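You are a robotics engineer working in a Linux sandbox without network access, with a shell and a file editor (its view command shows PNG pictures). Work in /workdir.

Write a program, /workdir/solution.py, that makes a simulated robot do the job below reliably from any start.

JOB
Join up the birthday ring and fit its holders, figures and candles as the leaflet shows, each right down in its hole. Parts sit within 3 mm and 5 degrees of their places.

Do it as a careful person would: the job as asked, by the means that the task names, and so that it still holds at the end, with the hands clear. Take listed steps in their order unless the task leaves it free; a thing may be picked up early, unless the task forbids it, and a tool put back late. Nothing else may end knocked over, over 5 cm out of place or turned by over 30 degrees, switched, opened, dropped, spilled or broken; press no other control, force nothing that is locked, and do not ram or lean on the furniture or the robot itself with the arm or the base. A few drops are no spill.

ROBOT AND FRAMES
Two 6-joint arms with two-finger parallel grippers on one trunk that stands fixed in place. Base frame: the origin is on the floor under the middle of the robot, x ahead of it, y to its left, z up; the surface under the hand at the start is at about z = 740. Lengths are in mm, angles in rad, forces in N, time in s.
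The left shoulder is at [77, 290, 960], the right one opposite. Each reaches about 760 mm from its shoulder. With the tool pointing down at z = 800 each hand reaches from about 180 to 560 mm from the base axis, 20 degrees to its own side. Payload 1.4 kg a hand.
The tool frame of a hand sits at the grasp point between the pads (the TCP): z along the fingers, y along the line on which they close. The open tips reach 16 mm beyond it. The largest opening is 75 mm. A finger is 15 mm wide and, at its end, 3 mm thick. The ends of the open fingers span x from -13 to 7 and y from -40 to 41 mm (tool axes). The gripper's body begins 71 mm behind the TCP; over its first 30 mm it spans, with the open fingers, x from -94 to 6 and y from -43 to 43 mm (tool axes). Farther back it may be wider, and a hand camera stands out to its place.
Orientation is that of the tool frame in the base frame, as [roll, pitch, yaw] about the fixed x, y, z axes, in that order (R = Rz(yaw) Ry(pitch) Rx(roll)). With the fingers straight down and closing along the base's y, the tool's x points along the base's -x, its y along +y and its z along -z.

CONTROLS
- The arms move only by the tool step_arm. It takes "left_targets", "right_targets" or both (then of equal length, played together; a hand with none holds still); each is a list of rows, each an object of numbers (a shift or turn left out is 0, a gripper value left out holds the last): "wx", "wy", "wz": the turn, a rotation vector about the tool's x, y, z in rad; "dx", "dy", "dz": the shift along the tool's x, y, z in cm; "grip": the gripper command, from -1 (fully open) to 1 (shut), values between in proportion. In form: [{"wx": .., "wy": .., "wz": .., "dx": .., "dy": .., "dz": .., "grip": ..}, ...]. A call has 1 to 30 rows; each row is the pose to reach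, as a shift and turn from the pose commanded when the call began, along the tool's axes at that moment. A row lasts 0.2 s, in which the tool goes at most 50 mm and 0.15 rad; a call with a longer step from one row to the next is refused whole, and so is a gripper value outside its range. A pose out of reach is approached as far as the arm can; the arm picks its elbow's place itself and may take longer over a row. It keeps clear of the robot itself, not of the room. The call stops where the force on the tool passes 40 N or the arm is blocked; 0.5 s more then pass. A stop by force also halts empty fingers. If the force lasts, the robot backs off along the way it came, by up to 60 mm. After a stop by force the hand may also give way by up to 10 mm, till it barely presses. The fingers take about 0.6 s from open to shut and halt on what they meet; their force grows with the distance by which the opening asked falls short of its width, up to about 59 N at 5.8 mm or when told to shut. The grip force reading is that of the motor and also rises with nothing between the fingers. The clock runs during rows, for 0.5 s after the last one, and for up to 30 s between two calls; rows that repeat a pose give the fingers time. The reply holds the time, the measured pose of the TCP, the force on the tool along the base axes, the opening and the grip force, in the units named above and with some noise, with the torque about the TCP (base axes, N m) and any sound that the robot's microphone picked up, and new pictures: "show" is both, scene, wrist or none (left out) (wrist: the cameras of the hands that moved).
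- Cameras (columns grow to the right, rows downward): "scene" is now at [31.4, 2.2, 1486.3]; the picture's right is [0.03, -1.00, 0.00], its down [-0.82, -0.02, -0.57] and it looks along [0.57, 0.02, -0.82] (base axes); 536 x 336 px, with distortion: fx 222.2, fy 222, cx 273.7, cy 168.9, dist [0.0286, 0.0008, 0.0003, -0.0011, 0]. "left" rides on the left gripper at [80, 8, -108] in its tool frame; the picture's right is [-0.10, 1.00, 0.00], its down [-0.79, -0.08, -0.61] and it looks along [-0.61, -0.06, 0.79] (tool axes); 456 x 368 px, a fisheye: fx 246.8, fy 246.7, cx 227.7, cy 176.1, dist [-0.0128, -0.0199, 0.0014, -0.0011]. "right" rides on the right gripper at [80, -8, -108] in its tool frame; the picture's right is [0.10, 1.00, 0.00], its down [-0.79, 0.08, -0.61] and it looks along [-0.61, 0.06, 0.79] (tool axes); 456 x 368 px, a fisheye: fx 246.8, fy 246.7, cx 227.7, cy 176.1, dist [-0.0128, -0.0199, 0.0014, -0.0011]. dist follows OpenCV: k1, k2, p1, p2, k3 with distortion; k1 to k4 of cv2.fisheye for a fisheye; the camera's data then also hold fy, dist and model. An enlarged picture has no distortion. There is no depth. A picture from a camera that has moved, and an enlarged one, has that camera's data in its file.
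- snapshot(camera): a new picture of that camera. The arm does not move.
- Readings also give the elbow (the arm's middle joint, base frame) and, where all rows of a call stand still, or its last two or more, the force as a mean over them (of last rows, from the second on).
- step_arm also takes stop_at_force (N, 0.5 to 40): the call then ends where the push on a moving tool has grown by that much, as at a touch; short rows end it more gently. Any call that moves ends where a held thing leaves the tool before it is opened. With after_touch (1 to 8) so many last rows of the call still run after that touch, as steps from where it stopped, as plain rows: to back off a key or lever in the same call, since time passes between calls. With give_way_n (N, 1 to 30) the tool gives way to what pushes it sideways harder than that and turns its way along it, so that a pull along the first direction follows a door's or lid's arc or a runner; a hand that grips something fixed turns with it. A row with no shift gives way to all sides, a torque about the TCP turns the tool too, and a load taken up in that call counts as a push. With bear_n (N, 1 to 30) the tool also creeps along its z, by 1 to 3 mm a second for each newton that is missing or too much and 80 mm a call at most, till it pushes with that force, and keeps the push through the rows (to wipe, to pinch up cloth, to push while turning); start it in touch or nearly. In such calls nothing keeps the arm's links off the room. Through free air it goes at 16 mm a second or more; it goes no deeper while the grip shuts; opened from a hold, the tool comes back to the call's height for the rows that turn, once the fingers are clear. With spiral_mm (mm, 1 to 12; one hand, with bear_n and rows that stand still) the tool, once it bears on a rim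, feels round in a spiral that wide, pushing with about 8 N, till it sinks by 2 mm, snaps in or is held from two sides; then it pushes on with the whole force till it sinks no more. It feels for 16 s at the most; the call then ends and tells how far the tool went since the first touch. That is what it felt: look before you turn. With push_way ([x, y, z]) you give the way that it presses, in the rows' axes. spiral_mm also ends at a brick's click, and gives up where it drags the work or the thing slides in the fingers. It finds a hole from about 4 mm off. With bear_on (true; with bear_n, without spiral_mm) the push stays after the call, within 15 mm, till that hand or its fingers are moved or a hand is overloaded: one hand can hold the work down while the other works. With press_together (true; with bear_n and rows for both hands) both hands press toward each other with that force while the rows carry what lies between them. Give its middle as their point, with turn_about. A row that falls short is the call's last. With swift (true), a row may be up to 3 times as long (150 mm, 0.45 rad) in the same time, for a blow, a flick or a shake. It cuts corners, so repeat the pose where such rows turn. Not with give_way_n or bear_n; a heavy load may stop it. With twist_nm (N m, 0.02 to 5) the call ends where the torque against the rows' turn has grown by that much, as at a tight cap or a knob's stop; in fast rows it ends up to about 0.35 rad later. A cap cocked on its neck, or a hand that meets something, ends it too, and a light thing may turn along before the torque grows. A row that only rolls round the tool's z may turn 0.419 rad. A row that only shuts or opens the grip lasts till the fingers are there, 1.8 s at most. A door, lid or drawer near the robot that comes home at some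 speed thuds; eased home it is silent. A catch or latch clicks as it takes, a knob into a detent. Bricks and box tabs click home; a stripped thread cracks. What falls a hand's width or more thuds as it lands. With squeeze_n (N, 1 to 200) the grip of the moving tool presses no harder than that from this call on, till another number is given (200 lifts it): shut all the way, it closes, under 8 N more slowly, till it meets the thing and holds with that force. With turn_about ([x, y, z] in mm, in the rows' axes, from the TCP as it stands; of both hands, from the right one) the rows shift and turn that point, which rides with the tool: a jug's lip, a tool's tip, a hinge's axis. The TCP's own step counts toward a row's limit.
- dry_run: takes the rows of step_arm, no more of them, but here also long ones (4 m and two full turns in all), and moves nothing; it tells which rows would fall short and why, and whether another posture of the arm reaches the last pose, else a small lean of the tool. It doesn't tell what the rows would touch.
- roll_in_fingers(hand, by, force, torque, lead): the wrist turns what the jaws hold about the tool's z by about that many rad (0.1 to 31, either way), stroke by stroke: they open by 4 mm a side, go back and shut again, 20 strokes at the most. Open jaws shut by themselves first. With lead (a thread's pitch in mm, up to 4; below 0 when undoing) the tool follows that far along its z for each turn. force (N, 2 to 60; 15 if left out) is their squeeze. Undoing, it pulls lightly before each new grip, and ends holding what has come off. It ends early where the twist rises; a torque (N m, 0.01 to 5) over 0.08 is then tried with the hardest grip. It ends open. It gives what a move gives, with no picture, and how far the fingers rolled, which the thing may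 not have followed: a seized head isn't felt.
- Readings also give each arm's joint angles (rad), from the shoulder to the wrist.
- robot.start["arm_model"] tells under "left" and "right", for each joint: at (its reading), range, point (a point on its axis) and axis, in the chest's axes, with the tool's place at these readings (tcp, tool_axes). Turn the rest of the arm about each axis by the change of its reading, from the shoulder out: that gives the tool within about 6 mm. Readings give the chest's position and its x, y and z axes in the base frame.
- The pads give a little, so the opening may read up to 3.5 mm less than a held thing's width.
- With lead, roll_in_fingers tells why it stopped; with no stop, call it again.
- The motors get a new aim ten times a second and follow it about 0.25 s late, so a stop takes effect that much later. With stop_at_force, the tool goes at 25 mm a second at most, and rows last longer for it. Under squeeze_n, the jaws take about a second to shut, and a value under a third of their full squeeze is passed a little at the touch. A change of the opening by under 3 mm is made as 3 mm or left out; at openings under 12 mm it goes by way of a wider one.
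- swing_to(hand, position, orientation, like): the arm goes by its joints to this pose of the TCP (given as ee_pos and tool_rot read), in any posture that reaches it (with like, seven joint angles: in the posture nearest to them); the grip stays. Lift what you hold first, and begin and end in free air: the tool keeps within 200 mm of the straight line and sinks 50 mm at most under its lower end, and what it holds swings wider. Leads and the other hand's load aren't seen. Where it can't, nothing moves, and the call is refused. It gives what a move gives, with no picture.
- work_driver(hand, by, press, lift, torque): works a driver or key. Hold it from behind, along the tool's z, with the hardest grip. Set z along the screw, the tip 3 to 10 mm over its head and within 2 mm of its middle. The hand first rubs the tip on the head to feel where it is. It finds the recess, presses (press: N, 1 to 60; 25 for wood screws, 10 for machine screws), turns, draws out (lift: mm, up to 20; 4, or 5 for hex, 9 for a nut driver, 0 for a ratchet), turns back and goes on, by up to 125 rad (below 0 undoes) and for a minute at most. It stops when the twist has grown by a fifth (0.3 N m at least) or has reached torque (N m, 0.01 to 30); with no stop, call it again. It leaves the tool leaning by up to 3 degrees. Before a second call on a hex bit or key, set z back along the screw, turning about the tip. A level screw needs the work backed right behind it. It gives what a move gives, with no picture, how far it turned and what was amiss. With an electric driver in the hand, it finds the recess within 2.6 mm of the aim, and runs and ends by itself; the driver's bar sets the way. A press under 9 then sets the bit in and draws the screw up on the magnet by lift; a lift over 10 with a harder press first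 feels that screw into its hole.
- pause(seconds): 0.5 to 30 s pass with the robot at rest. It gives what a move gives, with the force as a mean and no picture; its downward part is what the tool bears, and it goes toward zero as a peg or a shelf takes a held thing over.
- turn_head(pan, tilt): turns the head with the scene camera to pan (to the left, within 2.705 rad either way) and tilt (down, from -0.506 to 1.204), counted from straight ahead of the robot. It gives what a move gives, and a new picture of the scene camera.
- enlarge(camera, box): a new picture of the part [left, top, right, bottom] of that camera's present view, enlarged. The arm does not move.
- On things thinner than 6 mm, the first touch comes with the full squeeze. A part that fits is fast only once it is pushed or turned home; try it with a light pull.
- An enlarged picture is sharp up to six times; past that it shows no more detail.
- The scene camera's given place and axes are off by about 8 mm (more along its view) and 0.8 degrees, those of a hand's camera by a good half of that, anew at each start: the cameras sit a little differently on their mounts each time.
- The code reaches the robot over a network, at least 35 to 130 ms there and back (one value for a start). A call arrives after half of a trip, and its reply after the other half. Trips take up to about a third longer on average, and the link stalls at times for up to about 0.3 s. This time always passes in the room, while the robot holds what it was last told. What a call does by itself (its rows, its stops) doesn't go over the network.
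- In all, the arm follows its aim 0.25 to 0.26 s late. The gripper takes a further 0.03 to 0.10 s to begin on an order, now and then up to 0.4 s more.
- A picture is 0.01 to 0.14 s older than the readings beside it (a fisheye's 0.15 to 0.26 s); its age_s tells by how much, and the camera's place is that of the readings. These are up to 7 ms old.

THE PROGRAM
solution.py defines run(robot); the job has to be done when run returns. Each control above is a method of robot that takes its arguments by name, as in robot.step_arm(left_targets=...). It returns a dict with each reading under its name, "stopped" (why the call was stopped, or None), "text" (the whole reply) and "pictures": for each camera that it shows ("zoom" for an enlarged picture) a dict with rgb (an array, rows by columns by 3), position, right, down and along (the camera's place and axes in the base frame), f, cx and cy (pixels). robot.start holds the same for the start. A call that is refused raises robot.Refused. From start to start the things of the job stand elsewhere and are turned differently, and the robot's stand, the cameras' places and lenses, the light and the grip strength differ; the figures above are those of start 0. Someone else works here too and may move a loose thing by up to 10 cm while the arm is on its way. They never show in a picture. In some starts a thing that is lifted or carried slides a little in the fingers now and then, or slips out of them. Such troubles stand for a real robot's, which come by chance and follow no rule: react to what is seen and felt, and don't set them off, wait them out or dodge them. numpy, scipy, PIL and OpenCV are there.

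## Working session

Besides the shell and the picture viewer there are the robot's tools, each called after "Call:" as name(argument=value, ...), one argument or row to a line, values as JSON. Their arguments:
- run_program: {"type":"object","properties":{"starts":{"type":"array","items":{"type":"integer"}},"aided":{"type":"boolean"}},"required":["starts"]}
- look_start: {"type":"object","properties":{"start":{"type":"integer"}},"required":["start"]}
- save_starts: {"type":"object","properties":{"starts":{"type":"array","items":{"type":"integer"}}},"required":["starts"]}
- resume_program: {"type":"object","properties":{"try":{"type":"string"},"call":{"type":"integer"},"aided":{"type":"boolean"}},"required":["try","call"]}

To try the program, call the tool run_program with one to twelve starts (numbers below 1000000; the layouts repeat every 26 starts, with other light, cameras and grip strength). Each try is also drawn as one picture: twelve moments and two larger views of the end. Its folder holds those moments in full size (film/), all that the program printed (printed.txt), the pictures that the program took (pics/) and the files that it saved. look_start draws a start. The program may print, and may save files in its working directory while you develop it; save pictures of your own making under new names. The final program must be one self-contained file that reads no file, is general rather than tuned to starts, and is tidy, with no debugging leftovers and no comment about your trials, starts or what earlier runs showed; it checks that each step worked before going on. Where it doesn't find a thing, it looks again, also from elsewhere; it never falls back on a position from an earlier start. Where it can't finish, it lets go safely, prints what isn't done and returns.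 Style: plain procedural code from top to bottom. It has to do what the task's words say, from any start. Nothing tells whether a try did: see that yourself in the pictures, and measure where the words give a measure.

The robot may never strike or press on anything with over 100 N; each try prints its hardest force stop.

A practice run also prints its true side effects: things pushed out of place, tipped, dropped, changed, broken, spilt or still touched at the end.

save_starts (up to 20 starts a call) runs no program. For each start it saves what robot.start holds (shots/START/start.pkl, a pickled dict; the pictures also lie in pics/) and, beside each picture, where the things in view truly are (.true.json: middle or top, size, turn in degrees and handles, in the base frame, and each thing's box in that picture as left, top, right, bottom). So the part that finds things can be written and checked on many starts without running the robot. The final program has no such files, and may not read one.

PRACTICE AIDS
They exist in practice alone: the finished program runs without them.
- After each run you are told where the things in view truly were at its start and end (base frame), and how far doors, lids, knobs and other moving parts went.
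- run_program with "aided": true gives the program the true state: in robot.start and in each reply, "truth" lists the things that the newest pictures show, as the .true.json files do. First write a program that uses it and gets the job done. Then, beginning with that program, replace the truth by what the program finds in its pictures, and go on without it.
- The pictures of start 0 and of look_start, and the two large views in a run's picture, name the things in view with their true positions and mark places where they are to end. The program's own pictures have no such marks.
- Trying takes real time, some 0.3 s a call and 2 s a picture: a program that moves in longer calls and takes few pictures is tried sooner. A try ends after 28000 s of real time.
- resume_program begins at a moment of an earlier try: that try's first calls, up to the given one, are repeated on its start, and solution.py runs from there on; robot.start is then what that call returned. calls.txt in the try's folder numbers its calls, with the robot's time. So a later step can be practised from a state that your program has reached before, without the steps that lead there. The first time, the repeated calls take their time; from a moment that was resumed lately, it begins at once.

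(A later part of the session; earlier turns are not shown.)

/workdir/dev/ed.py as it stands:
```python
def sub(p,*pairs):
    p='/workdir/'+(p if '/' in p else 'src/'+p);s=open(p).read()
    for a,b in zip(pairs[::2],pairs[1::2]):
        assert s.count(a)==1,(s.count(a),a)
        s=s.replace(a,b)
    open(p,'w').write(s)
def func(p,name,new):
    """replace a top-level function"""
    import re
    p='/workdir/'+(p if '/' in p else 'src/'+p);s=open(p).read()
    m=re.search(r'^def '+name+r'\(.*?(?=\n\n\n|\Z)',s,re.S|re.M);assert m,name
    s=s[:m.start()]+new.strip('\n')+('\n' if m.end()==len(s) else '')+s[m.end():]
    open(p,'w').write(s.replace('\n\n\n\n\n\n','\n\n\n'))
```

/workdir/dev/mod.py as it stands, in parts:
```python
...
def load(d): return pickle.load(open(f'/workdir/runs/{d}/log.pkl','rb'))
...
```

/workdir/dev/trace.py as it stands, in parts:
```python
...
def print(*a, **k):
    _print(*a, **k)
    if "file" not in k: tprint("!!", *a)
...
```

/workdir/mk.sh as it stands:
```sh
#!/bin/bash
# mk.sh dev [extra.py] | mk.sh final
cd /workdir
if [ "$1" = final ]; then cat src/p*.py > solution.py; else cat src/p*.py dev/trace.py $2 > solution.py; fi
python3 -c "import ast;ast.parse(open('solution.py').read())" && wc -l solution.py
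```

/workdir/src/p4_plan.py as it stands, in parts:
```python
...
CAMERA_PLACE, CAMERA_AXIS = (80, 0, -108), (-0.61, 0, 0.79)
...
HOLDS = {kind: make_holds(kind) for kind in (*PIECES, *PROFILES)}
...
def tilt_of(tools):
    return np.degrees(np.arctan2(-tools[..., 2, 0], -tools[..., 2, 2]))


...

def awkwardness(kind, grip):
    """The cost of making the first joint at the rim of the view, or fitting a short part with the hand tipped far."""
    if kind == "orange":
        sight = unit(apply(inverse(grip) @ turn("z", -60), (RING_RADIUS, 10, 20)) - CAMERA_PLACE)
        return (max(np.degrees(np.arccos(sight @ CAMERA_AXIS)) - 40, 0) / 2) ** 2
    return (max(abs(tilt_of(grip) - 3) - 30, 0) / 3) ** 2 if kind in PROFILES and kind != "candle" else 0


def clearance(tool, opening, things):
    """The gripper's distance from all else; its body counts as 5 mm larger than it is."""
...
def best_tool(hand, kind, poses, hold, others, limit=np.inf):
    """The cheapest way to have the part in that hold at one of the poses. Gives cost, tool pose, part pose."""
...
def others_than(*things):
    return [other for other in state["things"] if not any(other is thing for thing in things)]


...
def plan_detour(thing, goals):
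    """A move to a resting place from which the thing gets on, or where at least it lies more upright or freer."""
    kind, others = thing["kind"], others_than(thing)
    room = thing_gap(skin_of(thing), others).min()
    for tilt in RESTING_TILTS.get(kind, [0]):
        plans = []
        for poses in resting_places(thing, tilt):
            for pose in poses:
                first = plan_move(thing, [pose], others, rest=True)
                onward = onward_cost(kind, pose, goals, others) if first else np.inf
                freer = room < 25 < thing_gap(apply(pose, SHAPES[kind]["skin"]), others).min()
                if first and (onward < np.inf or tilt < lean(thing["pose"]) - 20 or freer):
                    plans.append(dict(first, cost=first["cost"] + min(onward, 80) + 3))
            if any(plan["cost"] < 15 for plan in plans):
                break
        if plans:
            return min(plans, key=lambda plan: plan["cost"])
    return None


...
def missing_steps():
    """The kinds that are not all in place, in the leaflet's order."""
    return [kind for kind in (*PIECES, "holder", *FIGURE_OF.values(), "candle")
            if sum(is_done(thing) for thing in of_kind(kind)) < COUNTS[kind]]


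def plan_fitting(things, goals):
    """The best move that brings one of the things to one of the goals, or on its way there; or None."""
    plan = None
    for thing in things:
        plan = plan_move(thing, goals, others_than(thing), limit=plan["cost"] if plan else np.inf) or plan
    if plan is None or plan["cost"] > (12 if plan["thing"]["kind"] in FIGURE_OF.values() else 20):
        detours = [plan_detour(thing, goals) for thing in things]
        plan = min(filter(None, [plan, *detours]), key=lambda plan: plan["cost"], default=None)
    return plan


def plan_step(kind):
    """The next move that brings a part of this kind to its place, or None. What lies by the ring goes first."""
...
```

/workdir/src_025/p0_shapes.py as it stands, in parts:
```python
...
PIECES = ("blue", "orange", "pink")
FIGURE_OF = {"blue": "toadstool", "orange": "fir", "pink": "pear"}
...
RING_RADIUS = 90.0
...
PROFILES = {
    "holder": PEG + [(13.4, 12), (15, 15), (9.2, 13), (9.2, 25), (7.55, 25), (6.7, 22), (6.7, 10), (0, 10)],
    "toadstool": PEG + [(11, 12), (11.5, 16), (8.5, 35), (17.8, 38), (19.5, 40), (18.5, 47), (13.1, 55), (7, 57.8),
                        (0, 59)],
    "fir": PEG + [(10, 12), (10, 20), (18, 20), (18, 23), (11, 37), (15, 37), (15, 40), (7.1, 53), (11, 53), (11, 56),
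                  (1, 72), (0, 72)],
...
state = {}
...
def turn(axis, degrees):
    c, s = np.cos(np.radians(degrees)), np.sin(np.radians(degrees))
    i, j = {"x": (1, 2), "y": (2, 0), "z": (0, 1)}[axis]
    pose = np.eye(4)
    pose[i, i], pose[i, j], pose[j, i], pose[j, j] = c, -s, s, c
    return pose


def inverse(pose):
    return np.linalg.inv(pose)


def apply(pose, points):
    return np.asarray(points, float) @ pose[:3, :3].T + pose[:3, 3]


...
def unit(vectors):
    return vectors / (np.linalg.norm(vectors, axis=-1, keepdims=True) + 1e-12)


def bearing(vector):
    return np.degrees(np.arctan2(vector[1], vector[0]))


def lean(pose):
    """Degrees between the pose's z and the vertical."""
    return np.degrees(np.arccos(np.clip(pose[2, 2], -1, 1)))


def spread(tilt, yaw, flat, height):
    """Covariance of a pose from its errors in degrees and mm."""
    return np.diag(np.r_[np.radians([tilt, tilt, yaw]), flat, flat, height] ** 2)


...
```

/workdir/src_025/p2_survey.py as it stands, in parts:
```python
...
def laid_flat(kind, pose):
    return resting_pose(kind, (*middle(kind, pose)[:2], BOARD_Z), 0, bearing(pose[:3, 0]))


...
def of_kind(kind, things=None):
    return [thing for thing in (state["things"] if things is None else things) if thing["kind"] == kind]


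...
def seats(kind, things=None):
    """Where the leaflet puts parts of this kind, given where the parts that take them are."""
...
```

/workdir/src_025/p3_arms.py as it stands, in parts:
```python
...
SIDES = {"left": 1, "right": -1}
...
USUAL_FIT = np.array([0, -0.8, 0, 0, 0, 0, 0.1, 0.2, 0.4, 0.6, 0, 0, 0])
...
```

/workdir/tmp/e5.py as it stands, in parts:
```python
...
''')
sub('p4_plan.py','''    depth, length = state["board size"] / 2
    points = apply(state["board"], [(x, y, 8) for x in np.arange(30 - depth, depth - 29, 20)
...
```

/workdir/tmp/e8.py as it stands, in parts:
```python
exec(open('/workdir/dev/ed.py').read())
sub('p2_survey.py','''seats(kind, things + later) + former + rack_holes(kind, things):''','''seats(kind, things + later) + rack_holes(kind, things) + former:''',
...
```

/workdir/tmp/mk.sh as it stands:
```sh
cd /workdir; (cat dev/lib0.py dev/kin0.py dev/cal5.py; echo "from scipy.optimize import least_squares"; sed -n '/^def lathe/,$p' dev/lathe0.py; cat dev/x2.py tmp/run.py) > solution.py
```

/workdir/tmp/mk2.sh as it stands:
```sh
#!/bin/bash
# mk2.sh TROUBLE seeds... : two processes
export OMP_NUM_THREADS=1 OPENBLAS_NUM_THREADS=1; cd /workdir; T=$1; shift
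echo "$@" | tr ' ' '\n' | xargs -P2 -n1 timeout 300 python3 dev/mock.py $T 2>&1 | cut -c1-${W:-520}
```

View /workdir/start0/pics/000_left.png

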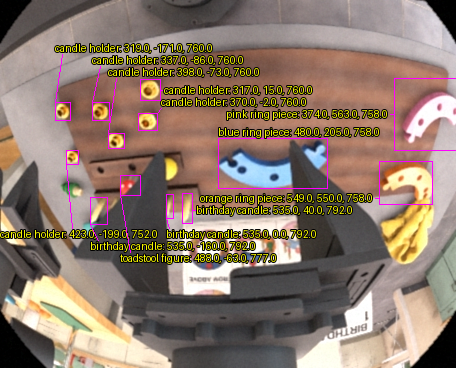

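```bash
cd /workdir && cat tmp/vw.py | cut -c1-260; sed -n '/PLACE.*pink/,/placed;/p' runs/021_start47/trace.txt | grep -E "see|offset" | head -24 | cut -c1-150
```

```text
# vw.py RUN ncols scale n1 n2 ... : hand views (by call number) with fits drawn
exec(open('/workdir/dev/mod.py').read())
def views(run): 
    V=pickle.load(open(f'/workdir/runs/{run}/trace.pkl','rb'))[1]
    for v in V: v['image']=cv2.imdecode(v['jpg'],1).astype(np.float32)
    return V
if __name__=='__main__':
    V=views(sys.argv[1]);ims=[];want=[]
    for a in sys.argv[4:]: want+=list(range(int(a.split('-')[0]),int(a.split('-')[-1])+1))
    for v in V:
        if v['n'] not in want: continue
        if v['tag']=='head': im=drawv(v,v['things'])
        else:
            im=np.ascontiguousarray(np.clip(v['image'],0,255).astype(np.uint8)[...,::-1])
            for f in v['fits']:
                w=dict(v,pose=f['cam'],gripper=f['gripper']);P=outline(w,f['kind'],f['pose'],f['others'],5)[0]
                for u in project(w,apply(f['pose'],P)): cv2.circle(im,tuple((u*16).astype(int)),10,(0,255,0) if f['found']>.55 else (0,0,255),-1,cv2.LINE_AA,4)
        cv2.putText(im,f"#{v['n']} "+' '.join('%s %.2f'%(f['kind'][:3],f['found']) for f in v.get('fits',[])[:4]),(3,14),0,.45,(255,255,255),1);ims.append(im)
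    tile(ims,int(sys.argv[2]),sc=float(sys.argv[3]))
 153.6    #74 see blue f=366 found 0.94 d [-0.5  0.3 -0.   0.7 -1.2 -0.5] sd [0.1 0.2 0.2 0.2 0.3 0.3]
 153.6    #75 see orange f=648 found 0.69 d [ 0.2  0.1 -0.2 -0.8  1.  -0.7] sd [0.1 0.1 0.1 0.1 0.2 0.2]
 153.6    #76 see pink f=299 found 0.77 d [-0.2 -0.  -0.9  1.7 -1.2 -0.7] sd [0.3 0.1 0.1 0.1 0.1 0.4]
 153.6   offset beside 5.33 above 35.89 [ 5.2  1.3 33.6  4.5 -0.1 35.9] tilt 1.3 chord 0.92
 157.9    #78 see blue f=349 found 0.97 d [ 0.1  0.  -0.1 -0.6 -0.4  0.6] sd [0.1 0.1 0.2 0.2 0.1 0.2]
 157.9    #79 see orange f=660 found 0.71 d [ 0.1 -0.   0.1  0.2  0.2 -0.3] sd [0.1 0.1 0.1 0.1 0.2 0.2]
 157.9    #80 see pink f=301 found 0.83 d [-0.4  0.2 -0.  -0.1 -0.1 -0.6] sd [0.3 0.1 0.1 0.1 0.1 0.3]
 157.9   offset beside 0.22 above 23.24 [ 0.2  0.  23.2  0.2  0.  23.2] tilt 0.4 chord 0.73
 163.3    #82 see blue f=338 found 0.95 d [-0.2 -0.1  0.1  0.  -0.1  0.3] sd [0.1 0.1 0.2 0.3 0.1 0.3]
 163.3    #83 see orange f=660 found 0.76 d [-0.  -0.  -0.   0.6 -0.1 -0.3] sd [0.1 0.1 0.1 0.1 0.2 0.2]
 163.3    #84 see pink f=302 found 0.83 d [ 0.1  1.6 -0.1 -0.4  0.1  1.1] sd [0.3 0.1 0.1 0.1 0.1 0.3]
 163.3   offset beside 0.31 above 21.43 [-0.   0.3 21.4 -0.3 -0.1 17.1] tilt 1.6 chord 0.15
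 167.7    #86 see blue f=353 found 0.92 d [ 0.2 -0.  -0.2  0.   0.9 -0.5] sd [0.1 0.1 0.2 0.3 0.1 0.3]
 167.7    #87 see orange f=667 found 0.75 d [ 0.1 -0.1  0.1 -0.2  0.6 -0.3] sd [0.1 0.1 0.1 0.1 0.3 0.2]
 167.7    #88 see pink f=299 found 0.80 d [-0.  -0.1 -0.1  0.1 -0.   0.1] sd [0.3 0.1 0.1 0.1 0.1 0.3]
 167.7   offset beside 0.99 above 25.19 [-0.3 -1.  24.7 -0.1 -0.5 25.2] tilt 0.2 chord 0.48
 171.8    #90 see blue f=350 found 0.95 d [-0.1  0.  -0.2 -0.  -0.5  0.2] sd [0.1 0.1 0.2 0.2 0.1 0.2]
 171.8    #91 see orange f=660 found 0.75 d [ 0.  -0.1 -0.  -0.1 -0.1 -0. ] sd [0.1 0.1 0.1 0.1 0.2 0.2]
 171.8    #92 see pink f=299 found 0.81 d [-0.1  0.1  0.  -0.  -0.  -0.1] sd [0.3 0.1 0.1 0.1 0.1 0.3]
 171.8   offset beside 0.61 above 23.66 [-0.2  0.1 23.6 -0.   0.6 23.7] tilt 0.1 chord 0.53
 176.9    #94 see blue f=339 found 0.96 d [-0.1 -0.1  0.2 -0.  -0.1  0.2] sd [0.1 0.1 0.2 0.3 0.1 0.2]
 176.9    #95 see orange f=660 found 0.75 d [ 0.   0.1 -0.   0.6  0.3 -0.3] sd [0.1 0.1 0.1 0.1 0.3 0.2]
 176.9    #96 see pink f=299 found 0.84 d [-0.1  1.3 -0.1 -0.2  0.   0.6] sd [0.3 0.1 0.1 0.1 0.1 0.3]
 176.9   offset beside 0.60 above 21.93 [-0.4 -0.2 21.9 -0.5 -0.3 18.2] tilt 1.5 chord 0.16
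```

```bash
cd /workdir && cat > tmp/q11.py <<'EOF'
exec(open('/workdir/dev/mod.py').read())
seen=set()
for h in HOLDS['pink']:
    G=h['grip'];p=apply(G,(0,0,10));ang=bearing(p);key=(int(np.sign((turn('z',-ang)@G)[1,0])),int(round(ang/15)*15),int(round(tilt_of(G))))
    if key[2] in(5,-25) and key not in seen:
        seen.add(key);o=''
        for e in (-60,60):
            q=apply(inverse(G)@turn('z',e),(90,10,20));s=q-CAMERA_PLACE
            o+=' | %s %3.0f° %3.0fmm'%(q.round(),np.degrees(np.arccos(unit(s)@CAMERA_AXIS)),np.linalg.norm(s))
        print(key,o)
EOF
python3 tmp/q11.py | sort; grep -n "def pointing" -A5 src/p*.py; grep -n "RING_RADIUS *=" src/p0*.py
```

```text
(-1, -15, 5)  | [56. 19. -4.]  27° 109mm | [-90.  76.   9.]  27° 220mm
(-1, -30, 5)  | [36.  7. -2.]  16° 115mm | [-90. 100.   9.]  31° 229mm
(-1, -45, 5)  | [13.  0. -0.]   7° 127mm | [-84. 123.   8.]  35° 236mm
(-1, 0, 5)  | [72. 36. -5.]  38° 109mm | [-83.  54.   8.]  23° 207mm
(-1, 15, 5)  | [84. 57. -6.]  48° 117mm | [-71.  33.   7.]  18° 193mm
(-1, 30, 5)  | [89. 80. -7.]  55° 129mm | [-54.  17.   6.]  14° 177mm
(-1, 45, -25)  | [ 83. 104.  41.]  50° 181mm | [-28.   6. -11.]  11° 145mm
(-1, 45, 5)  | [ 89. 104.  -7.]  59° 145mm | [-33.   6.   4.]   9° 159mm
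(1, -15, 5)  | [-57. -19.   6.]  14° 179mm | [ 89. -76.  -7.]  54° 127mm
(1, -30, 5)  | [-37.  -7.   4.]   9° 162mm | [  89. -100.   -7.]  59° 143mm
(1, -45, 5)  | [-14.  -0.   2.]   4° 145mm | [  84. -123.   -6.]  61° 160mm
(1, 0, 5)  | [-73. -36.   7.]  19° 195mm | [ 82. -54.  -6.]  47° 115mm
(1, 15, 5)  | [-84. -57.   8.]  23° 209mm | [ 70. -33.  -5.]  36° 109mm
(1, 30, 5)  | [-90. -80.   9.]  28° 221mm | [ 53. -17.  -4.]  25° 109mm
(1, 45, 5)  | [ -90. -104.    9.]  32° 231mm | [32. -6. -2.]  14° 117mm
src/p3_arms.py:93:def pointing(heading, tilt):
src/p3_arms.py-94-    """The tool pointing down, tipped by tilt towards heading, its camera behind."""
src/p3_arms.py-95-    return turn("z", heading) @ turn("y", 180 - tilt)
src/p3_arms.py-96-
src/p3_arms.py-97-
src/p3_arms.py-98-def raised(pose, height):
24:RING_RADIUS = 90.0
```

```bash
cd /workdir && cat > tmp/e1.py <<'EOF'
exec(open('/workdir/dev/ed.py').read())
func('p4_plan.py','awkwardness','''
def awkwardness(kind, grip):
    """The cost of making a joint at the rim of the camera's view, or fitting a short part with the hand tipped far."""
    if kind in ("orange", "pink"):
        joints = [apply(turn("z", end), (RING_RADIUS, 10, 20)) for end in (-60, 60)[:PIECES.index(kind)]]
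        sights = unit(apply(inverse(grip), joints) - CAMERA_PLACE)
        return (max(np.degrees(np.arccos(sights @ CAMERA_AXIS)).max() - 46, 0) / 1.5) ** 2
    return (max(abs(tilt_of(grip) - 3) - 30, 0) / 3) ** 2 if kind in PROFILES and kind != "candle" else 0
''')
sub('p4_plan.py','(12 if plan["thing"]["kind"] in FIGURE_OF.values() else 20)','(20 if plan["thing"]["kind"] in ("holder", "candle") else 12)')
EOF
python3 tmp/e1.py; awk 'length>120' src/*.py | wc -l; OMP_NUM_THREADS=1 python3 tmp/q12.py $(seq 0 25) | grep '==>'
```

```text
0
0  o(1,0,25)2.7 p(-1,15,5)2.6  ==>  o(1,0,25)2.7 p(-1,15,5)4.3
2  oR(-1,-30,30)11.6 o(-1,45,0)4.7 p(-1,0,5)1.8  ==>  oR(-1,-30,30)12.2 o(1,45,5)5.5 p(-1,0,5)1.8
3  o(1,0,5)3.7 p(-1,15,5)2.4  ==>  o(1,0,5)3.7 p(-1,0,5)2.4
5  o(1,0,20)2.2 p(-1,45,0)4.9  ==>  o(1,0,20)2.2 pR(1,-15,5)7.4 p(-1,0,5)2.1
9  oR(-1,-45,40)14.0 o(-1,30,5)3.9 p(-1,0,5)2.2  ==>  oR(-1,-45,40)14.8 o(1,-45,0)4.8 p(-1,0,5)2.2
10  oR(-1,-15,25)9.5 o(1,-15,5)2.7 p(-1,15,5)2.7  ==>  oR(-1,-15,25)9.5 o(1,-15,5)2.7 p(-1,15,5)4.3
11  b(-1,0,5)2.2 oR(-1,-15,25)10.5 o(1,-45,0)4.8 p(-1,15,5)2.2  ==>  b(-1,0,5)2.2 oR(-1,-15,25)10.5 o(1,-45,0)4.8 p(-1,0,5)2.3
13  o(1,-45,25)7.6 p(-1,45,0)4.6  ==>  o(1,-45,25)7.6 pR(1,0,5)11.0 p(-1,-45,5)6.2
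16  b(1,0,5)1.9 o(-1,45,-20)10.2 p(-1,0,5)1.8  ==>  b(1,0,5)1.9 oR(1,45,40)13.5 o(1,0,5)1.9 p(-1,0,5)1.8
18  o(1,0,20)2.2 p(-1,30,5)3.3  ==>  o(1,0,20)2.2 p(-1,15,5)6.4
20  o(1,-15,30)3.4 p(-1,15,5)2.2  ==>  o(1,-15,30)3.4 p(-1,15,5)3.9
21  o(1,-15,5)5.3 p(-1,45,0)4.7  ==>  o(1,-15,5)5.3 pR(1,-30,5)8.1 p(-1,0,10)1.9
24  o(1,-15,45)5.7 p(-1,45,0)4.6  ==>  o(1,-15,45)5.7 pR(1,0,5)12.0 p(-1,-45,5)7.2
```

```bash
cd /workdir && cat > tmp/q13.py <<'EOF'
exec(open('/workdir/dev/mod.py').read())
import sys
for L in map(int,sys.argv[1:]):
    W=pickle.load(open(f'/workdir/tmp/mos/{L}.world','rb'))
    state.clear();state.update({k:W[k] for k in('board','board size','leaflet')})
    state.update({'things':[dict(kind=t['kind'],pose=t['pose'].copy(),error=spread(1,1,1,1)) for t in W['things']],'held':None,'busy hand':'left','failed tools':[]})
    for h in SIDES: state[h]={'fit':USUAL_FIT}
    for t in state['things']:
        if t['kind'] in PIECES and lean(t['pose'])<3: t['pose']=laid_flat(t['kind'],t['pose'])
    while missing_steps()[0]!='pink':
        p=plan_step(missing_steps()[0]);p['thing']['pose']=p['goal']
    T=of_kind('pink')[0];goal=seats('pink')[0];best={}
    for h in HOLDS['pink']:
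        G=h['grip'];ang=bearing(apply(G,(0,0,10)));key=(int(np.sign((turn('z',-ang)@G)[1,0])),int(round(ang/15)*15))
        put=best_tool('left','pink',goal[None],h,others_than(T))[0]+h['cost']+awkwardness('pink',G);pick=best_tool('left','pink',T['pose'][None],h,others_than(T))[0]
        b=best.setdefault(key,[np.inf,np.inf,0])
        if put<b[0]: b[0]=put;b[2]=round(tilt_of(G))
        b[1]=min(b[1],pick)
    print(L,T['pose'][:2,3].round(),round(bearing(T['pose'][:3,0])),goal[:2,3].round(),round(bearing(goal[:3,0])),' '.join('%s:%.0f@%d/%.0f'%(k,v[0],v[2],v[1]) for k,v in sorted(best.items())))
EOF
OMP_NUM_THREADS=1 python3 tmp/q13.py 13 24 5 21
```

```text
13 [386. 658.] 179 [354. 308.] -119 (-1, -45):3@5/inf (-1, -30):2@5/inf (-1, -15):1@5/inf (-1, 0):1@5/inf (-1, 15):3@35/inf (-1, 30):37@5/3 (-1, 45):15@-25/1 (1, -45):34@-20/1 (1, -30):inf@0/1 (1, -15):inf@0/1 (1, 0):inf@0/1 (1, 15):inf@0/1 (1, 30):inf@0/1 (1, 45):inf@0/1
24 [420. 633.] 171 [413. 305.] -120 (-1, -45):3@5/inf (-1, -30):2@5/inf (-1, -15):1@5/inf (-1, 0):1@5/inf (-1, 15):2@40/inf (-1, 30):37@5/5 (-1, 45):22@-20/2 (1, -45):34@-20/1 (1, -30):inf@0/1 (1, -15):inf@0/1 (1, 0):inf@0/1 (1, 15):inf@0/1 (1, 30):inf@0/1 (1, 45):inf@0/1
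5 [343. 526.] 159 [369. 216.] -120 (-1, -45):3@5/inf (-1, -30):2@5/inf (-1, -15):1@5/inf (-1, 0):1@5/inf (-1, 15):2@40/inf (-1, 30):37@5/inf (-1, 45):16@-25/2 (1, -45):36@-20/1 (1, -30):inf@0/1 (1, -15):inf@0/1 (1, 0):inf@0/1 (1, 15):inf@0/1 (1, 30):inf@0/1 (1, 45):inf@0/1
21 [403. 609.] 170 [360. 256.] -120 (-1, -45):3@5/inf (-1, -30):2@5/inf (-1, -15):1@5/inf (-1, 0):1@5/inf (-1, 15):2@40/inf (-1, 30):37@5/5 (-1, 45):16@-25/2 (1, -45):34@-20/0 (1, -30):inf@0/1 (1, -15):inf@0/1 (1, 0):inf@0/1 (1, 15):inf@0/1 (1, 30):inf@0/1 (1, 45):inf@0/1
```

```bash
cd /workdir && sed -i 's/if any(plan\["cost"\] < 15 for plan in plans):/if any(plan["cost"] < (9 if kind in PIECES else 15) for plan in plans):/' src/p4_plan.py && time OMP_NUM_THREADS=1 python3 tmp/q12.py 2 5 9 10 11 13 16 21 24 | sed 's/.*==>/  /'
```

```text
2  oR(-1,-30,30)9.8 o(1,0,5)2.2 p(-1,0,5)1.8 
    o(1,0,20)2.2 pR(1,-15,5)7.4 p(-1,0,5)2.1
9  oR(-1,-45,40)12.0 o(1,15,5)2.9 p(-1,0,5)2.2 
    oR(-1,-15,25)9.5 o(1,-15,5)2.7 p(-1,15,5)4.3
    b(-1,0,5)2.2 oR(-1,-15,25)8.6 o(1,15,5)2.8 p(-1,0,5)2.3
    o(1,-45,25)7.6 pR(1,-15,5)8.4 p(-1,-15,5)2.3
    b(1,0,5)1.9 oR(-1,-45,30)11.8 o(1,0,5)2.0 p(-1,0,5)1.8
    o(1,-15,5)5.3 pR(1,-30,5)8.1 p(-1,0,10)1.9
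    o(1,-15,45)5.7 pR(1,0,5)7.5 p(-1,0,5)2.3
real	0m18.426s
user	0m18.332s
sys	0m0.080s
```

```bash
cd /workdir && awk 'length>120' src/*.py | wc -l; W=170 tmp/mk2.sh 0 $(seq 27 52) | sed 's/The ring is complete. \///; s/\.[0-9]* calls//' ; for s in 28 31 35 37 39 42 47 50; do grep -E "PLACE.*(orange|pink)" tmp/mock/$s/trace.txt | awk '{printf "%s %s%s%s  ",$4,$5,$6,$7}'; echo; done
```

```text
0
27 OK 15s | the orange did not go into its place /  t 960 586 | {'HIT gripper': 1}
28 OK 16s |  t 951 580 | {}
30 OK 14s |  t 973 606 | {}
29 OK 16s | the orange did not go into its place /  t 1020 638 | {}
32 OK 15s |  t 917 555 | {}
31 OK 16s |  t 953 583 | {}
33 OK 15s |  t 889 548 | {}
34 OK 18s | the orange can't be brought there as it is held /  t 938 579 | {}
35 OK 17s |  t 1004 616 | {'HIT gripper': 1}
36 OK 17s |  t 919 560 | {}
37 OK 17s | the orange piece is not where it was /  t 1031 634 | {'HIT gripper': 1}
38 OK 14s |  t 946 564 | {}
39 OK 15s |  t 940 561 | {}
40 OK 20s |  t 1082 636 | {}
41 OK 20s |  t 1042 612 | {}
42 OK 17s |  t 952 563 | {}
43 OK 16s | the pink did not go into its place /  t 1009 626 | {}
44 OK 16s | the orange did not go into its place /  t 968 594 | {}
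45 OK 14s |  t 942 569 | {}
46 OK 17s | the orange did not go into its place / the orange did not go into its place /  t 1039 637 | {}
47 OK 17s |  t 970 570 | {}
48 OK 18s |  t 953 584 | {}
49 OK 16s |  t 964 594 | {}
50 OK 19s |  t 963 599 | {}
51 OK 15s |  t 930 572 | {}
52 OK 19s |  t 1066 632 | {}
orange [412.422.748.]  orange [424.254.748.]  pink [424.255.748.]  
orange [372.215.748.]  pink [443.472.748.]  pink [372.215.748.]  
orange [442.405.748.]  orange [421.203.748.]  pink [421.204.748.]  
orange [395.509.748.]  orange [416.213.748.]  pink [416.214.748.]  pink [416.214.748.]  
orange [356.306.748.]  pink [408.388.748.]  pink [355.306.748.]  
orange [413.377.748.]  orange [362.292.748.]  pink [362.293.748.]  
orange [364.254.748.]  pink [411.495.748.]  pink [364.254.748.]  
orange [415.304.748.]  orange [415.304.748.]  pink [449.560.748.]  pink [414.304.748.]  
```

```bash
cd /workdir && ./mk.sh dev && rm -rf src_025 && cp -r src src_025 && df -h /workdir | tail -1 && du -sh runs
```

```text
2286 solution.py
/dev/vda        252G  7.3G   74G   9% /
5.0G	runs
```

Call:
run_program(
  starts=[80,83,87,65,94,73,76,115],
)

```text
start 80: the program ran to its end; ended at 986 s after 571 calls; force stops 0; side effects: none; picture: runs/025_start80/film.png
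truly, at the start (base frame, mm): blue ring piece middle [480.0, 255.0, 758.0], turned -90.0 degrees; orange ring piece middle [563.0, 593.0, 758.0], turned -104.0 degrees; pink ring piece middle [318.0, 555.0, 758.0], turned -88.0 degrees; candle holder middle [385.0, 65.0, 760.0], turned -90.0 degrees; birthday candle middle [535.0, 90.0, 792.0], turned -90.0 degrees; candle holder middle [407.0, -8.0, 760.0], turned -3.0 degrees; birthday candle middle [535.0, 50.0, 792.0], turned -90.0 degrees; candle holder middle [412.0, -62.0, 760.0], turned 99.0 degrees; birthday candle middle [535.0, 10.0, 792.0], turned -90.0 degrees; candle holder middle [317.0, 65.0, 760.0], turned -90.0 degrees; birthday candle middle [535.0, -30.0, 792.0], turned -90.0 degrees; candle holder middle [348.0, 2.0, 760.0], turned -156.0 degrees; birthday candle middle [535.0, -70.0, 792.0], turned -90.0 degrees; candle holder middle [334.0, -80.0, 760.0], turned 24.0 degrees; birthday candle middle [535.0, -110.0, 792.0], turned -90.0 degrees; toadstool figure middle [460.0, -10.0, 777.0], turned -90.0 degrees
truly, at the end (base frame, mm): blue ring piece middle [482.0, 255.0, 758.0], turned -90.0 degrees; orange ring piece middle [377.0, 316.0, 758.0], turned 30.0 degrees; pink ring piece middle [376.0, 195.0, 758.0], turned 150.0 degrees; candle holder middle [481.0, 313.0, 768.0], turned -56.0 degrees; birthday candle middle [482.0, 313.0, 810.0], turned -90.0 degrees; candle holder middle [427.0, 167.0, 768.0], turned 44.0 degrees; birthday candle middle [429.0, 344.0, 810.0], turned -67.0 degrees; candle holder middle [327.0, 225.0, 768.0], turned 120.0 degrees; birthday candle middle [481.0, 197.0, 810.0], turned -79.0 degrees; candle holder middle [481.0, 197.0, 768.0], turned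 -55.0 degrees; birthday candle middle [328.0, 286.0, 810.0], turned -91.0 degrees; candle holder middle [428.0, 344.0, 768.0], turned -102.0 degrees; birthday candle middle [427.0, 167.0, 810.0], turned -65.0 degrees; candle holder middle [328.0, 287.0, 768.0], turned 64.0 degrees; birthday candle middle [327.0, 225.0, 810.0], turned -54.0 degrees; toadstool figure middle [501.0, 254.0, 785.0], turned -54.0 degrees
The ring is complete.
t 985.4 calls 571

start 83: the program ran to its end; ended at 1098 s after 609 calls; force stops 0; side effects: none; picture: runs/025_start83/film.png
truly, at the start (base frame, mm): blue ring piece middle [430.0, 205.0, 758.0], turned -90.0 degrees; orange ring piece middle [504.0, 549.0, 758.0], turned 14.0 degrees; pink ring piece middle [270.0, 541.0, 758.0], turned 68.0 degrees; candle holder middle [335.0, 15.0, 760.0], turned -90.0 degrees; birthday candle middle [485.0, 40.0, 792.0], turned -90.0 degrees; candle holder middle [335.0, -60.0, 760.0], turned -90.0 degrees; birthday candle middle [485.0, 0.0, 792.0], turned -90.0 degrees; candle holder middle [335.0, -135.0, 760.0], turned -90.0 degrees; birthday candle middle [485.0, -40.0, 792.0], turned -90.0 degrees; candle holder middle [267.0, 15.0, 760.0], turned -90.0 degrees; birthday candle middle [485.0, -80.0, 792.0], turned -90.0 degrees; candle holder middle [267.0, -60.0, 760.0], turned -90.0 degrees; birthday candle middle [485.0, -120.0, 792.0], turned -90.0 degrees; candle holder middle [267.0, -135.0, 760.0], turned -90.0 degrees; birthday candle middle [485.0, -160.0, 792.0], turned -90.0 degrees; toadstool figure middle [410.0, -60.0, 777.0], turned -90.0 degrees
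truly, at the end (base frame, mm): blue ring piece middle [431.0, 205.0, 758.0], turned -91.0 degrees; orange ring piece middle [327.0, 267.0, 758.0], turned 29.0 degrees; pink ring piece middle [324.0, 145.0, 758.0], turned 149.0 degrees; candle holder middle [378.0, 294.0, 768.0], turned -32.0 degrees; birthday candle middle [378.0, 294.0, 810.0], turned -54.0 degrees; candle holder middle [277.0, 238.0, 768.0], turned -50.0 degrees; birthday candle middle [432.0, 263.0, 810.0], turned -42.0 degrees; candle holder middle [276.0, 176.0, 768.0], turned -110.0 degrees; birthday candle middle [429.0, 147.0, 810.0], turned -90.0 degrees; candle holder middle [429.0, 147.0, 768.0], turned -43.0 degrees; birthday candle middle [277.0, 238.0, 810.0], turned -77.0 degrees; candle holder middle [431.0, 263.0, 768.0], turned -33.0 degrees; birthday candle middle [276.0, 176.0, 810.0], turned -53.0 degrees; candle holder middle [375.0, 117.0, 768.0], turned -58.0 degrees; birthday candle middle [375.0, 117.0, 810.0], turned -54.0 degrees; toadstool figure middle [450.0, 204.0, 785.0], turned -54.0 degrees
Trying again: the left arm was stopped: stopped in row 8 (left hand): the held thing left the tool; the commanded pose is now the measured one
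Trying again: the holder slipped out of the fingers
The ring is complete.
t 1096.5 calls 609

start 87: the program ran to its end; ended at 1169 s after 664 calls; force stops 0; side effects: none; picture: runs/025_start87/film.png
truly, at the start (base frame, mm): blue ring piece middle [480.0, 205.0, 758.0], turned -90.0 degrees; orange ring piece middle [593.0, 452.0, 759.0], turned -91.0 degrees; pink ring piece middle [358.0, 539.0, 758.0], turned 131.0 degrees; candle holder middle [385.0, 15.0, 760.0], turned -90.0 degrees; birthday candle middle [535.0, 40.0, 792.0], turned -90.0 degrees; candle holder middle [364.0, -68.0, 760.0], turned 153.0 degrees; birthday candle middle [535.0, 0.0, 792.0], turned -90.0 degrees; candle holder middle [368.0, -143.0, 760.0], turned -120.0 degrees; birthday candle middle [535.0, -40.0, 792.0], turned -90.0 degrees; candle holder middle [317.0, 15.0, 760.0], turned -90.0 degrees; birthday candle middle [535.0, -80.0, 792.0], turned -90.0 degrees; candle holder middle [306.0, -66.0, 760.0], turned 136.0 degrees; birthday candle middle [535.0, -120.0, 792.0], turned -90.0 degrees; candle holder middle [370.0, -205.0, 752.0], turned -2.0 degrees; birthday candle middle [535.0, -160.0, 792.0], turned -90.0 degrees; toadstool figure middle [460.0, -60.0, 777.0], turned -90.0 degrees
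truly, at the end (base frame, mm): blue ring piece middle [483.0, 202.0, 758.0], turned -89.0 degrees; orange ring piece middle [376.0, 261.0, 758.0], turned 31.0 degrees; pink ring piece middle [379.0, 139.0, 758.0], turned 152.0 degrees; candle holder middle [484.0, 144.0, 768.0], turned -82.0 degrees; birthday candle middle [481.0, 260.0, 810.0], turned -78.0 degrees; candle holder middle [328.0, 230.0, 768.0], turned -166.0 degrees; birthday candle middle [427.0, 290.0, 810.0], turned -65.0 degrees; candle holder middle [431.0, 113.0, 768.0], turned -96.0 degrees; birthday candle middle [484.0, 145.0, 810.0], turned -76.0 degrees; candle holder middle [481.0, 260.0, 768.0], turned -43.0 degrees; birthday candle middle [329.0, 167.0, 810.0], turned -55.0 degrees; candle holder middle [427.0, 290.0, 768.0], turned -161.0 degrees; birthday candle middle [431.0, 113.0, 810.0], turned -66.0 degrees; candle holder middle [329.0, 167.0, 768.0], turned 37.0 degrees; birthday candle middle [328.0, 230.0, 810.0], turned -42.0 degrees; toadstool figure middle [502.0, 203.0, 785.0], turned -66.0 degrees
Trying again: the orange did not go into its place
The ring is complete.
t 1167.7 calls 664

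start 65: the program ran to its end; ended at 1099 s after 649 calls; force stops 0; side effects: none; picture: runs/025_start65/film.png
truly, at the start (base frame, mm): blue ring piece middle [430.0, 305.0, 758.0], turned -90.0 degrees; orange ring piece middle [516.0, 634.0, 758.0], turned 167.0 degrees; pink ring piece middle [330.0, 657.0, 758.0], turned 88.0 degrees; candle holder middle [360.0, 106.0, 760.0], turned -170.0 degrees; birthday candle middle [485.0, 140.0, 792.0], turned -90.0 degrees; candle holder middle [335.0, 40.0, 760.0], turned -90.0 degrees; birthday candle middle [485.0, 100.0, 792.0], turned -90.0 degrees; candle holder middle [330.0, -17.0, 760.0], turned 52.0 degrees; birthday candle middle [485.0, 60.0, 792.0], turned -90.0 degrees; candle holder middle [280.0, 114.0, 760.0], turned -155.0 degrees; birthday candle middle [485.0, 20.0, 792.0], turned -90.0 degrees; candle holder middle [263.0, 13.0, 760.0], turned -87.0 degrees; birthday candle middle [485.0, -20.0, 792.0], turned -90.0 degrees; candle holder middle [273.0, -103.0, 752.0], turned -133.0 degrees; birthday candle middle [485.0, -60.0, 792.0], turned -90.0 degrees; toadstool figure middle [410.0, 40.0, 777.0], turned -90.0 degrees
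truly, at the end (base frame, mm): blue ring piece middle [438.0, 299.0, 758.0], turned -94.0 degrees; orange ring piece middle [337.0, 367.0, 758.0], turned 26.0 degrees; pink ring piece middle [329.0, 245.0, 758.0], turned 146.0 degrees; candle holder middle [282.0, 279.0, 768.0], turned -147.0 degrees; birthday candle middle [433.0, 241.0, 810.0], turned -78.0 degrees; candle holder middle [390.0, 391.0, 768.0], turned -30.0 degrees; birthday candle middle [390.0, 391.0, 810.0], turned -44.0 degrees; candle holder middle [441.0, 357.0, 768.0], turned 123.0 degrees; birthday candle middle [441.0, 356.0, 810.0], turned -6.0 degrees; candle holder middle [285.0, 340.0, 768.0], turned -102.0 degrees; birthday candle middle [379.0, 215.0, 810.0], turned -67.0 degrees; candle holder middle [433.0, 241.0, 768.0], turned -35.0 degrees; birthday candle middle [285.0, 341.0, 810.0], turned -24.0 degrees; candle holder middle [378.0, 215.0, 768.0], turned -80.0 degrees; birthday candle middle [283.0, 279.0, 810.0], turned -68.0 degrees; toadstool figure middle [458.0, 297.0, 785.0], turned -54.0 degrees
Trying again: the orange did not go into its place
Trying again: the left arm was stopped: stopped in row 10 (left hand): the held thing left the tool; the commanded pose is now the measured one
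Trying again: the pink slipped out of the fingers
The ring is complete.
t 1097.4 calls 649

start 94: the program ran to its end; ended at 1036 s after 565 calls; force stops 0; side effects: none; picture: runs/025_start94/film.png
truly, at the start (base frame, mm): blue ring piece middle [451.0, 204.0, 758.0], turned 1.0 degrees; orange ring piece middle [516.0, 658.0, 758.0], turned -60.0 degrees; pink ring piece middle [356.0, 644.0, 758.0], turned -89.0 degrees; candle holder middle [335.0, 115.0, 760.0], turned -90.0 degrees; birthday candle middle [485.0, 140.0, 792.0], turned -90.0 degrees; candle holder middle [350.0, 47.0, 760.0], turned -37.0 degrees; birthday candle middle [485.0, 100.0, 792.0], turned -90.0 degrees; candle holder middle [304.0, -101.0, 752.0], turned -1.0 degrees; birthday candle middle [485.0, 60.0, 792.0], turned -90.0 degrees; candle holder middle [285.0, 101.0, 760.0], turned -139.0 degrees; birthday candle middle [485.0, 20.0, 792.0], turned -90.0 degrees; candle holder middle [267.0, 40.0, 760.0], turned -90.0 degrees; birthday candle middle [485.0, -20.0, 792.0], turned -90.0 degrees; candle holder middle [267.0, -35.0, 760.0], turned -90.0 degrees; birthday candle middle [485.0, -60.0, 792.0], turned -90.0 degrees; toadstool figure middle [410.0, 40.0, 777.0], turned -90.0 degrees
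truly, at the end (base frame, mm): blue ring piece middle [432.0, 334.0, 758.0], turned -59.0 degrees; orange ring piece middle [309.0, 332.0, 758.0], turned 61.0 degrees; pink ring piece middle [372.0, 227.0, 758.0], turned -179.0 degrees; candle holder middle [401.0, 383.0, 768.0], turned -42.0 degrees; birthday candle middle [339.0, 382.0, 810.0], turned -54.0 degrees; candle holder middle [315.0, 227.0, 768.0], turned 12.0 degrees; birthday candle middle [401.0, 383.0, 810.0], turned -6.0 degrees; candle holder middle [283.0, 280.0, 768.0], turned 55.0 degrees; birthday candle middle [461.0, 283.0, 810.0], turned -18.0 degrees; candle holder middle [431.0, 229.0, 768.0], turned -100.0 degrees; birthday candle middle [283.0, 280.0, 810.0], turned -54.0 degrees; candle holder middle [461.0, 283.0, 768.0], turned -42.0 degrees; birthday candle middle [431.0, 229.0, 810.0], turned -44.0 degrees; candle holder middle [339.0, 382.0, 768.0], turned -10.0 degrees; birthday candle middle [315.0, 227.0, 810.0], turned -67.0 degrees; toadstool figure middle [448.0, 343.0, 785.0], turned -55.0 degrees
The ring is complete.
t 1034.4 calls 565

start 73: the program ran to its end; ended at 1081 s after 606 calls; force stops 0; side effects: none; picture: runs/025_start73/film.png
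truly, at the start (base frame, mm): blue ring piece middle [430.0, 255.0, 758.0], turned -90.0 degrees; orange ring piece middle [523.0, 595.0, 758.0], turned 157.0 degrees; pink ring piece middle [330.0, 621.0, 758.0], turned 81.0 degrees; candle holder middle [319.0, 39.0, 760.0], turned 100.0 degrees; birthday candle middle [485.0, 90.0, 792.0], turned -90.0 degrees; candle holder middle [324.0, -42.0, 760.0], turned 109.0 degrees; birthday candle middle [485.0, 50.0, 792.0], turned -90.0 degrees; candle holder middle [331.0, -131.0, 760.0], turned -57.0 degrees; birthday candle middle [485.0, 10.0, 792.0], turned -90.0 degrees; candle holder middle [267.0, 65.0, 760.0], turned -90.0 degrees; birthday candle middle [485.0, -30.0, 792.0], turned -90.0 degrees; candle holder middle [257.0, 13.0, 760.0], turned -124.0 degrees; birthday candle middle [485.0, -70.0, 792.0], turned -90.0 degrees; candle holder middle [263.0, -155.0, 752.0], turned 15.0 degrees; birthday candle middle [485.0, -110.0, 792.0], turned -90.0 degrees; toadstool figure middle [410.0, -10.0, 777.0], turned -90.0 degrees
truly, at the end (base frame, mm): blue ring piece middle [431.0, 254.0, 758.0], turned -90.0 degrees; orange ring piece middle [325.0, 315.0, 758.0], turned 30.0 degrees; pink ring piece middle [325.0, 193.0, 758.0], turned 150.0 degrees; candle holder middle [430.0, 196.0, 768.0], turned 137.0 degrees; birthday candle middle [431.0, 312.0, 810.0], turned -18.0 degrees; candle holder middle [376.0, 343.0, 768.0], turned 170.0 degrees; birthday candle middle [430.0, 196.0, 810.0], turned -78.0 degrees; candle holder middle [376.0, 166.0, 768.0], turned -20.0 degrees; birthday candle middle [377.0, 344.0, 810.0], turned -18.0 degrees; candle holder middle [430.0, 312.0, 768.0], turned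 -41.0 degrees; birthday candle middle [276.0, 286.0, 810.0], turned -66.0 degrees; candle holder middle [276.0, 285.0, 768.0], turned -71.0 degrees; birthday candle middle [276.0, 223.0, 810.0], turned -42.0 degrees; candle holder middle [276.0, 223.0, 768.0], turned -163.0 degrees; birthday candle middle [376.0, 166.0, 810.0], turned -53.0 degrees; toadstool figure middle [450.0, 254.0, 785.0], turned -54.0 degrees
The ring is complete.
t 1080.0 calls 606

start 76: the program ran to its end; ended at 989 s after 581 calls; force stops 0; side effects: none; picture: runs/025_start76/film.png
truly, at the start (base frame, mm): blue ring piece middle [480.0, 305.0, 758.0], turned -90.0 degrees; orange ring piece middle [577.0, 640.0, 758.0], turned 85.0 degrees; pink ring piece middle [345.0, 643.0, 758.0], turned 82.0 degrees; candle holder middle [370.0, 91.0, 760.0], turned -120.0 degrees; birthday candle middle [535.0, 140.0, 792.0], turned -90.0 degrees; candle holder middle [374.0, 18.0, 760.0], turned 63.0 degrees; birthday candle middle [535.0, 100.0, 792.0], turned -90.0 degrees; candle holder middle [407.0, -33.0, 760.0], turned 100.0 degrees; birthday candle middle [535.0, 60.0, 792.0], turned -90.0 degrees; candle holder middle [317.0, 115.0, 760.0], turned -90.0 degrees; birthday candle middle [535.0, 20.0, 792.0], turned -90.0 degrees; candle holder middle [317.0, 40.0, 760.0], turned -90.0 degrees; birthday candle middle [535.0, -20.0, 792.0], turned -90.0 degrees; candle holder middle [330.0, -83.0, 760.0], turned -17.0 degrees; birthday candle middle [535.0, -60.0, 792.0], turned -90.0 degrees; toadstool figure middle [460.0, 40.0, 777.0], turned -90.0 degrees
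truly, at the end (base frame, mm): blue ring piece middle [483.0, 305.0, 758.0], turned -90.0 degrees; orange ring piece middle [378.0, 366.0, 758.0], turned 29.0 degrees; pink ring piece middle [377.0, 245.0, 758.0], turned 150.0 degrees; candle holder middle [430.0, 394.0, 768.0], turned -69.0 degrees; birthday candle middle [483.0, 363.0, 810.0], turned -78.0 degrees; candle holder middle [329.0, 337.0, 768.0], turned 124.0 degrees; birthday candle middle [430.0, 394.0, 810.0], turned -78.0 degrees; candle holder middle [329.0, 275.0, 768.0], turned 124.0 degrees; birthday candle middle [482.0, 247.0, 810.0], turned -90.0 degrees; candle holder middle [482.0, 247.0, 768.0], turned -65.0 degrees; birthday candle middle [329.0, 337.0, 810.0], turned -56.0 degrees; candle holder middle [482.0, 363.0, 768.0], turned -29.0 degrees; birthday candle middle [429.0, 216.0, 810.0], turned -79.0 degrees; candle holder middle [429.0, 216.0, 768.0], turned 27.0 degrees; birthday candle middle [329.0, 274.0, 810.0], turned -90.0 degrees; toadstool figure middle [503.0, 305.0, 785.0], turned -54.0 degrees
Trying again: the blue piece is not where it was
Trying again: the blue piece is not where it was
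The ring is complete.
t 988.6 calls 581

start 115: the program ran to its end; ended at 1081 s after 589 calls; force stops 0; side effects: none; picture: runs/025_start115/film.png
truly, at the start (base frame, mm): blue ring piece middle [355.0, 109.0, 758.0], turned -170.0 degrees; orange ring piece middle [563.0, 547.0, 758.0], turned -133.0 degrees; pink ring piece middle [316.0, 551.0, 758.0], turned 137.0 degrees; candle holder middle [400.0, -14.0, 760.0], turned -15.0 degrees; birthday candle middle [535.0, 40.0, 792.0], turned -90.0 degrees; candle holder middle [385.0, -60.0, 760.0], turned -90.0 degrees; birthday candle middle [535.0, 0.0, 792.0], turned -90.0 degrees; candle holder middle [404.0, -133.0, 760.0], turned 175.0 degrees; birthday candle middle [535.0, -40.0, 792.0], turned -90.0 degrees; candle holder middle [345.0, 7.0, 760.0], turned -26.0 degrees; birthday candle middle [535.0, -80.0, 792.0], turned -90.0 degrees; candle holder middle [317.0, -60.0, 760.0], turned -90.0 degrees; birthday candle middle [535.0, -120.0, 792.0], turned -90.0 degrees; candle holder middle [332.0, -166.0, 760.0], turned 161.0 degrees; birthday candle middle [535.0, -160.0, 792.0], turned -90.0 degrees; toadstool figure middle [460.0, -60.0, 777.0], turned -90.0 degrees
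truly, at the end (base frame, mm): blue ring piece middle [482.0, 177.0, 758.0], turned -121.0 degrees; orange ring piece middle [422.0, 283.0, 758.0], turned -1.0 degrees; pink ring piece middle [360.0, 178.0, 758.0], turned 119.0 degrees; candle holder middle [510.0, 227.0, 768.0], turned 20.0 degrees; birthday candle middle [481.0, 281.0, 810.0], turned -90.0 degrees; candle holder middle [451.0, 128.0, 768.0], turned -65.0 degrees; birthday candle middle [511.0, 227.0, 810.0], turned -78.0 degrees; candle holder middle [390.0, 128.0, 768.0], turned -167.0 degrees; birthday candle middle [365.0, 283.0, 810.0], turned -53.0 degrees; candle holder middle [481.0, 281.0, 768.0], turned 22.0 degrees; birthday candle middle [390.0, 128.0, 810.0], turned -66.0 degrees; candle holder middle [365.0, 283.0, 768.0], turned -19.0 degrees; birthday candle middle [333.0, 230.0, 810.0], turned -54.0 degrees; candle holder middle [333.0, 230.0, 768.0], turned -132.0 degrees; birthday candle middle [451.0, 128.0, 810.0], turned -54.0 degrees; toadstool figure middle [499.0, 167.0, 785.0], turned -66.0 degrees
The ring is complete.
t 1079.2 calls 589
```

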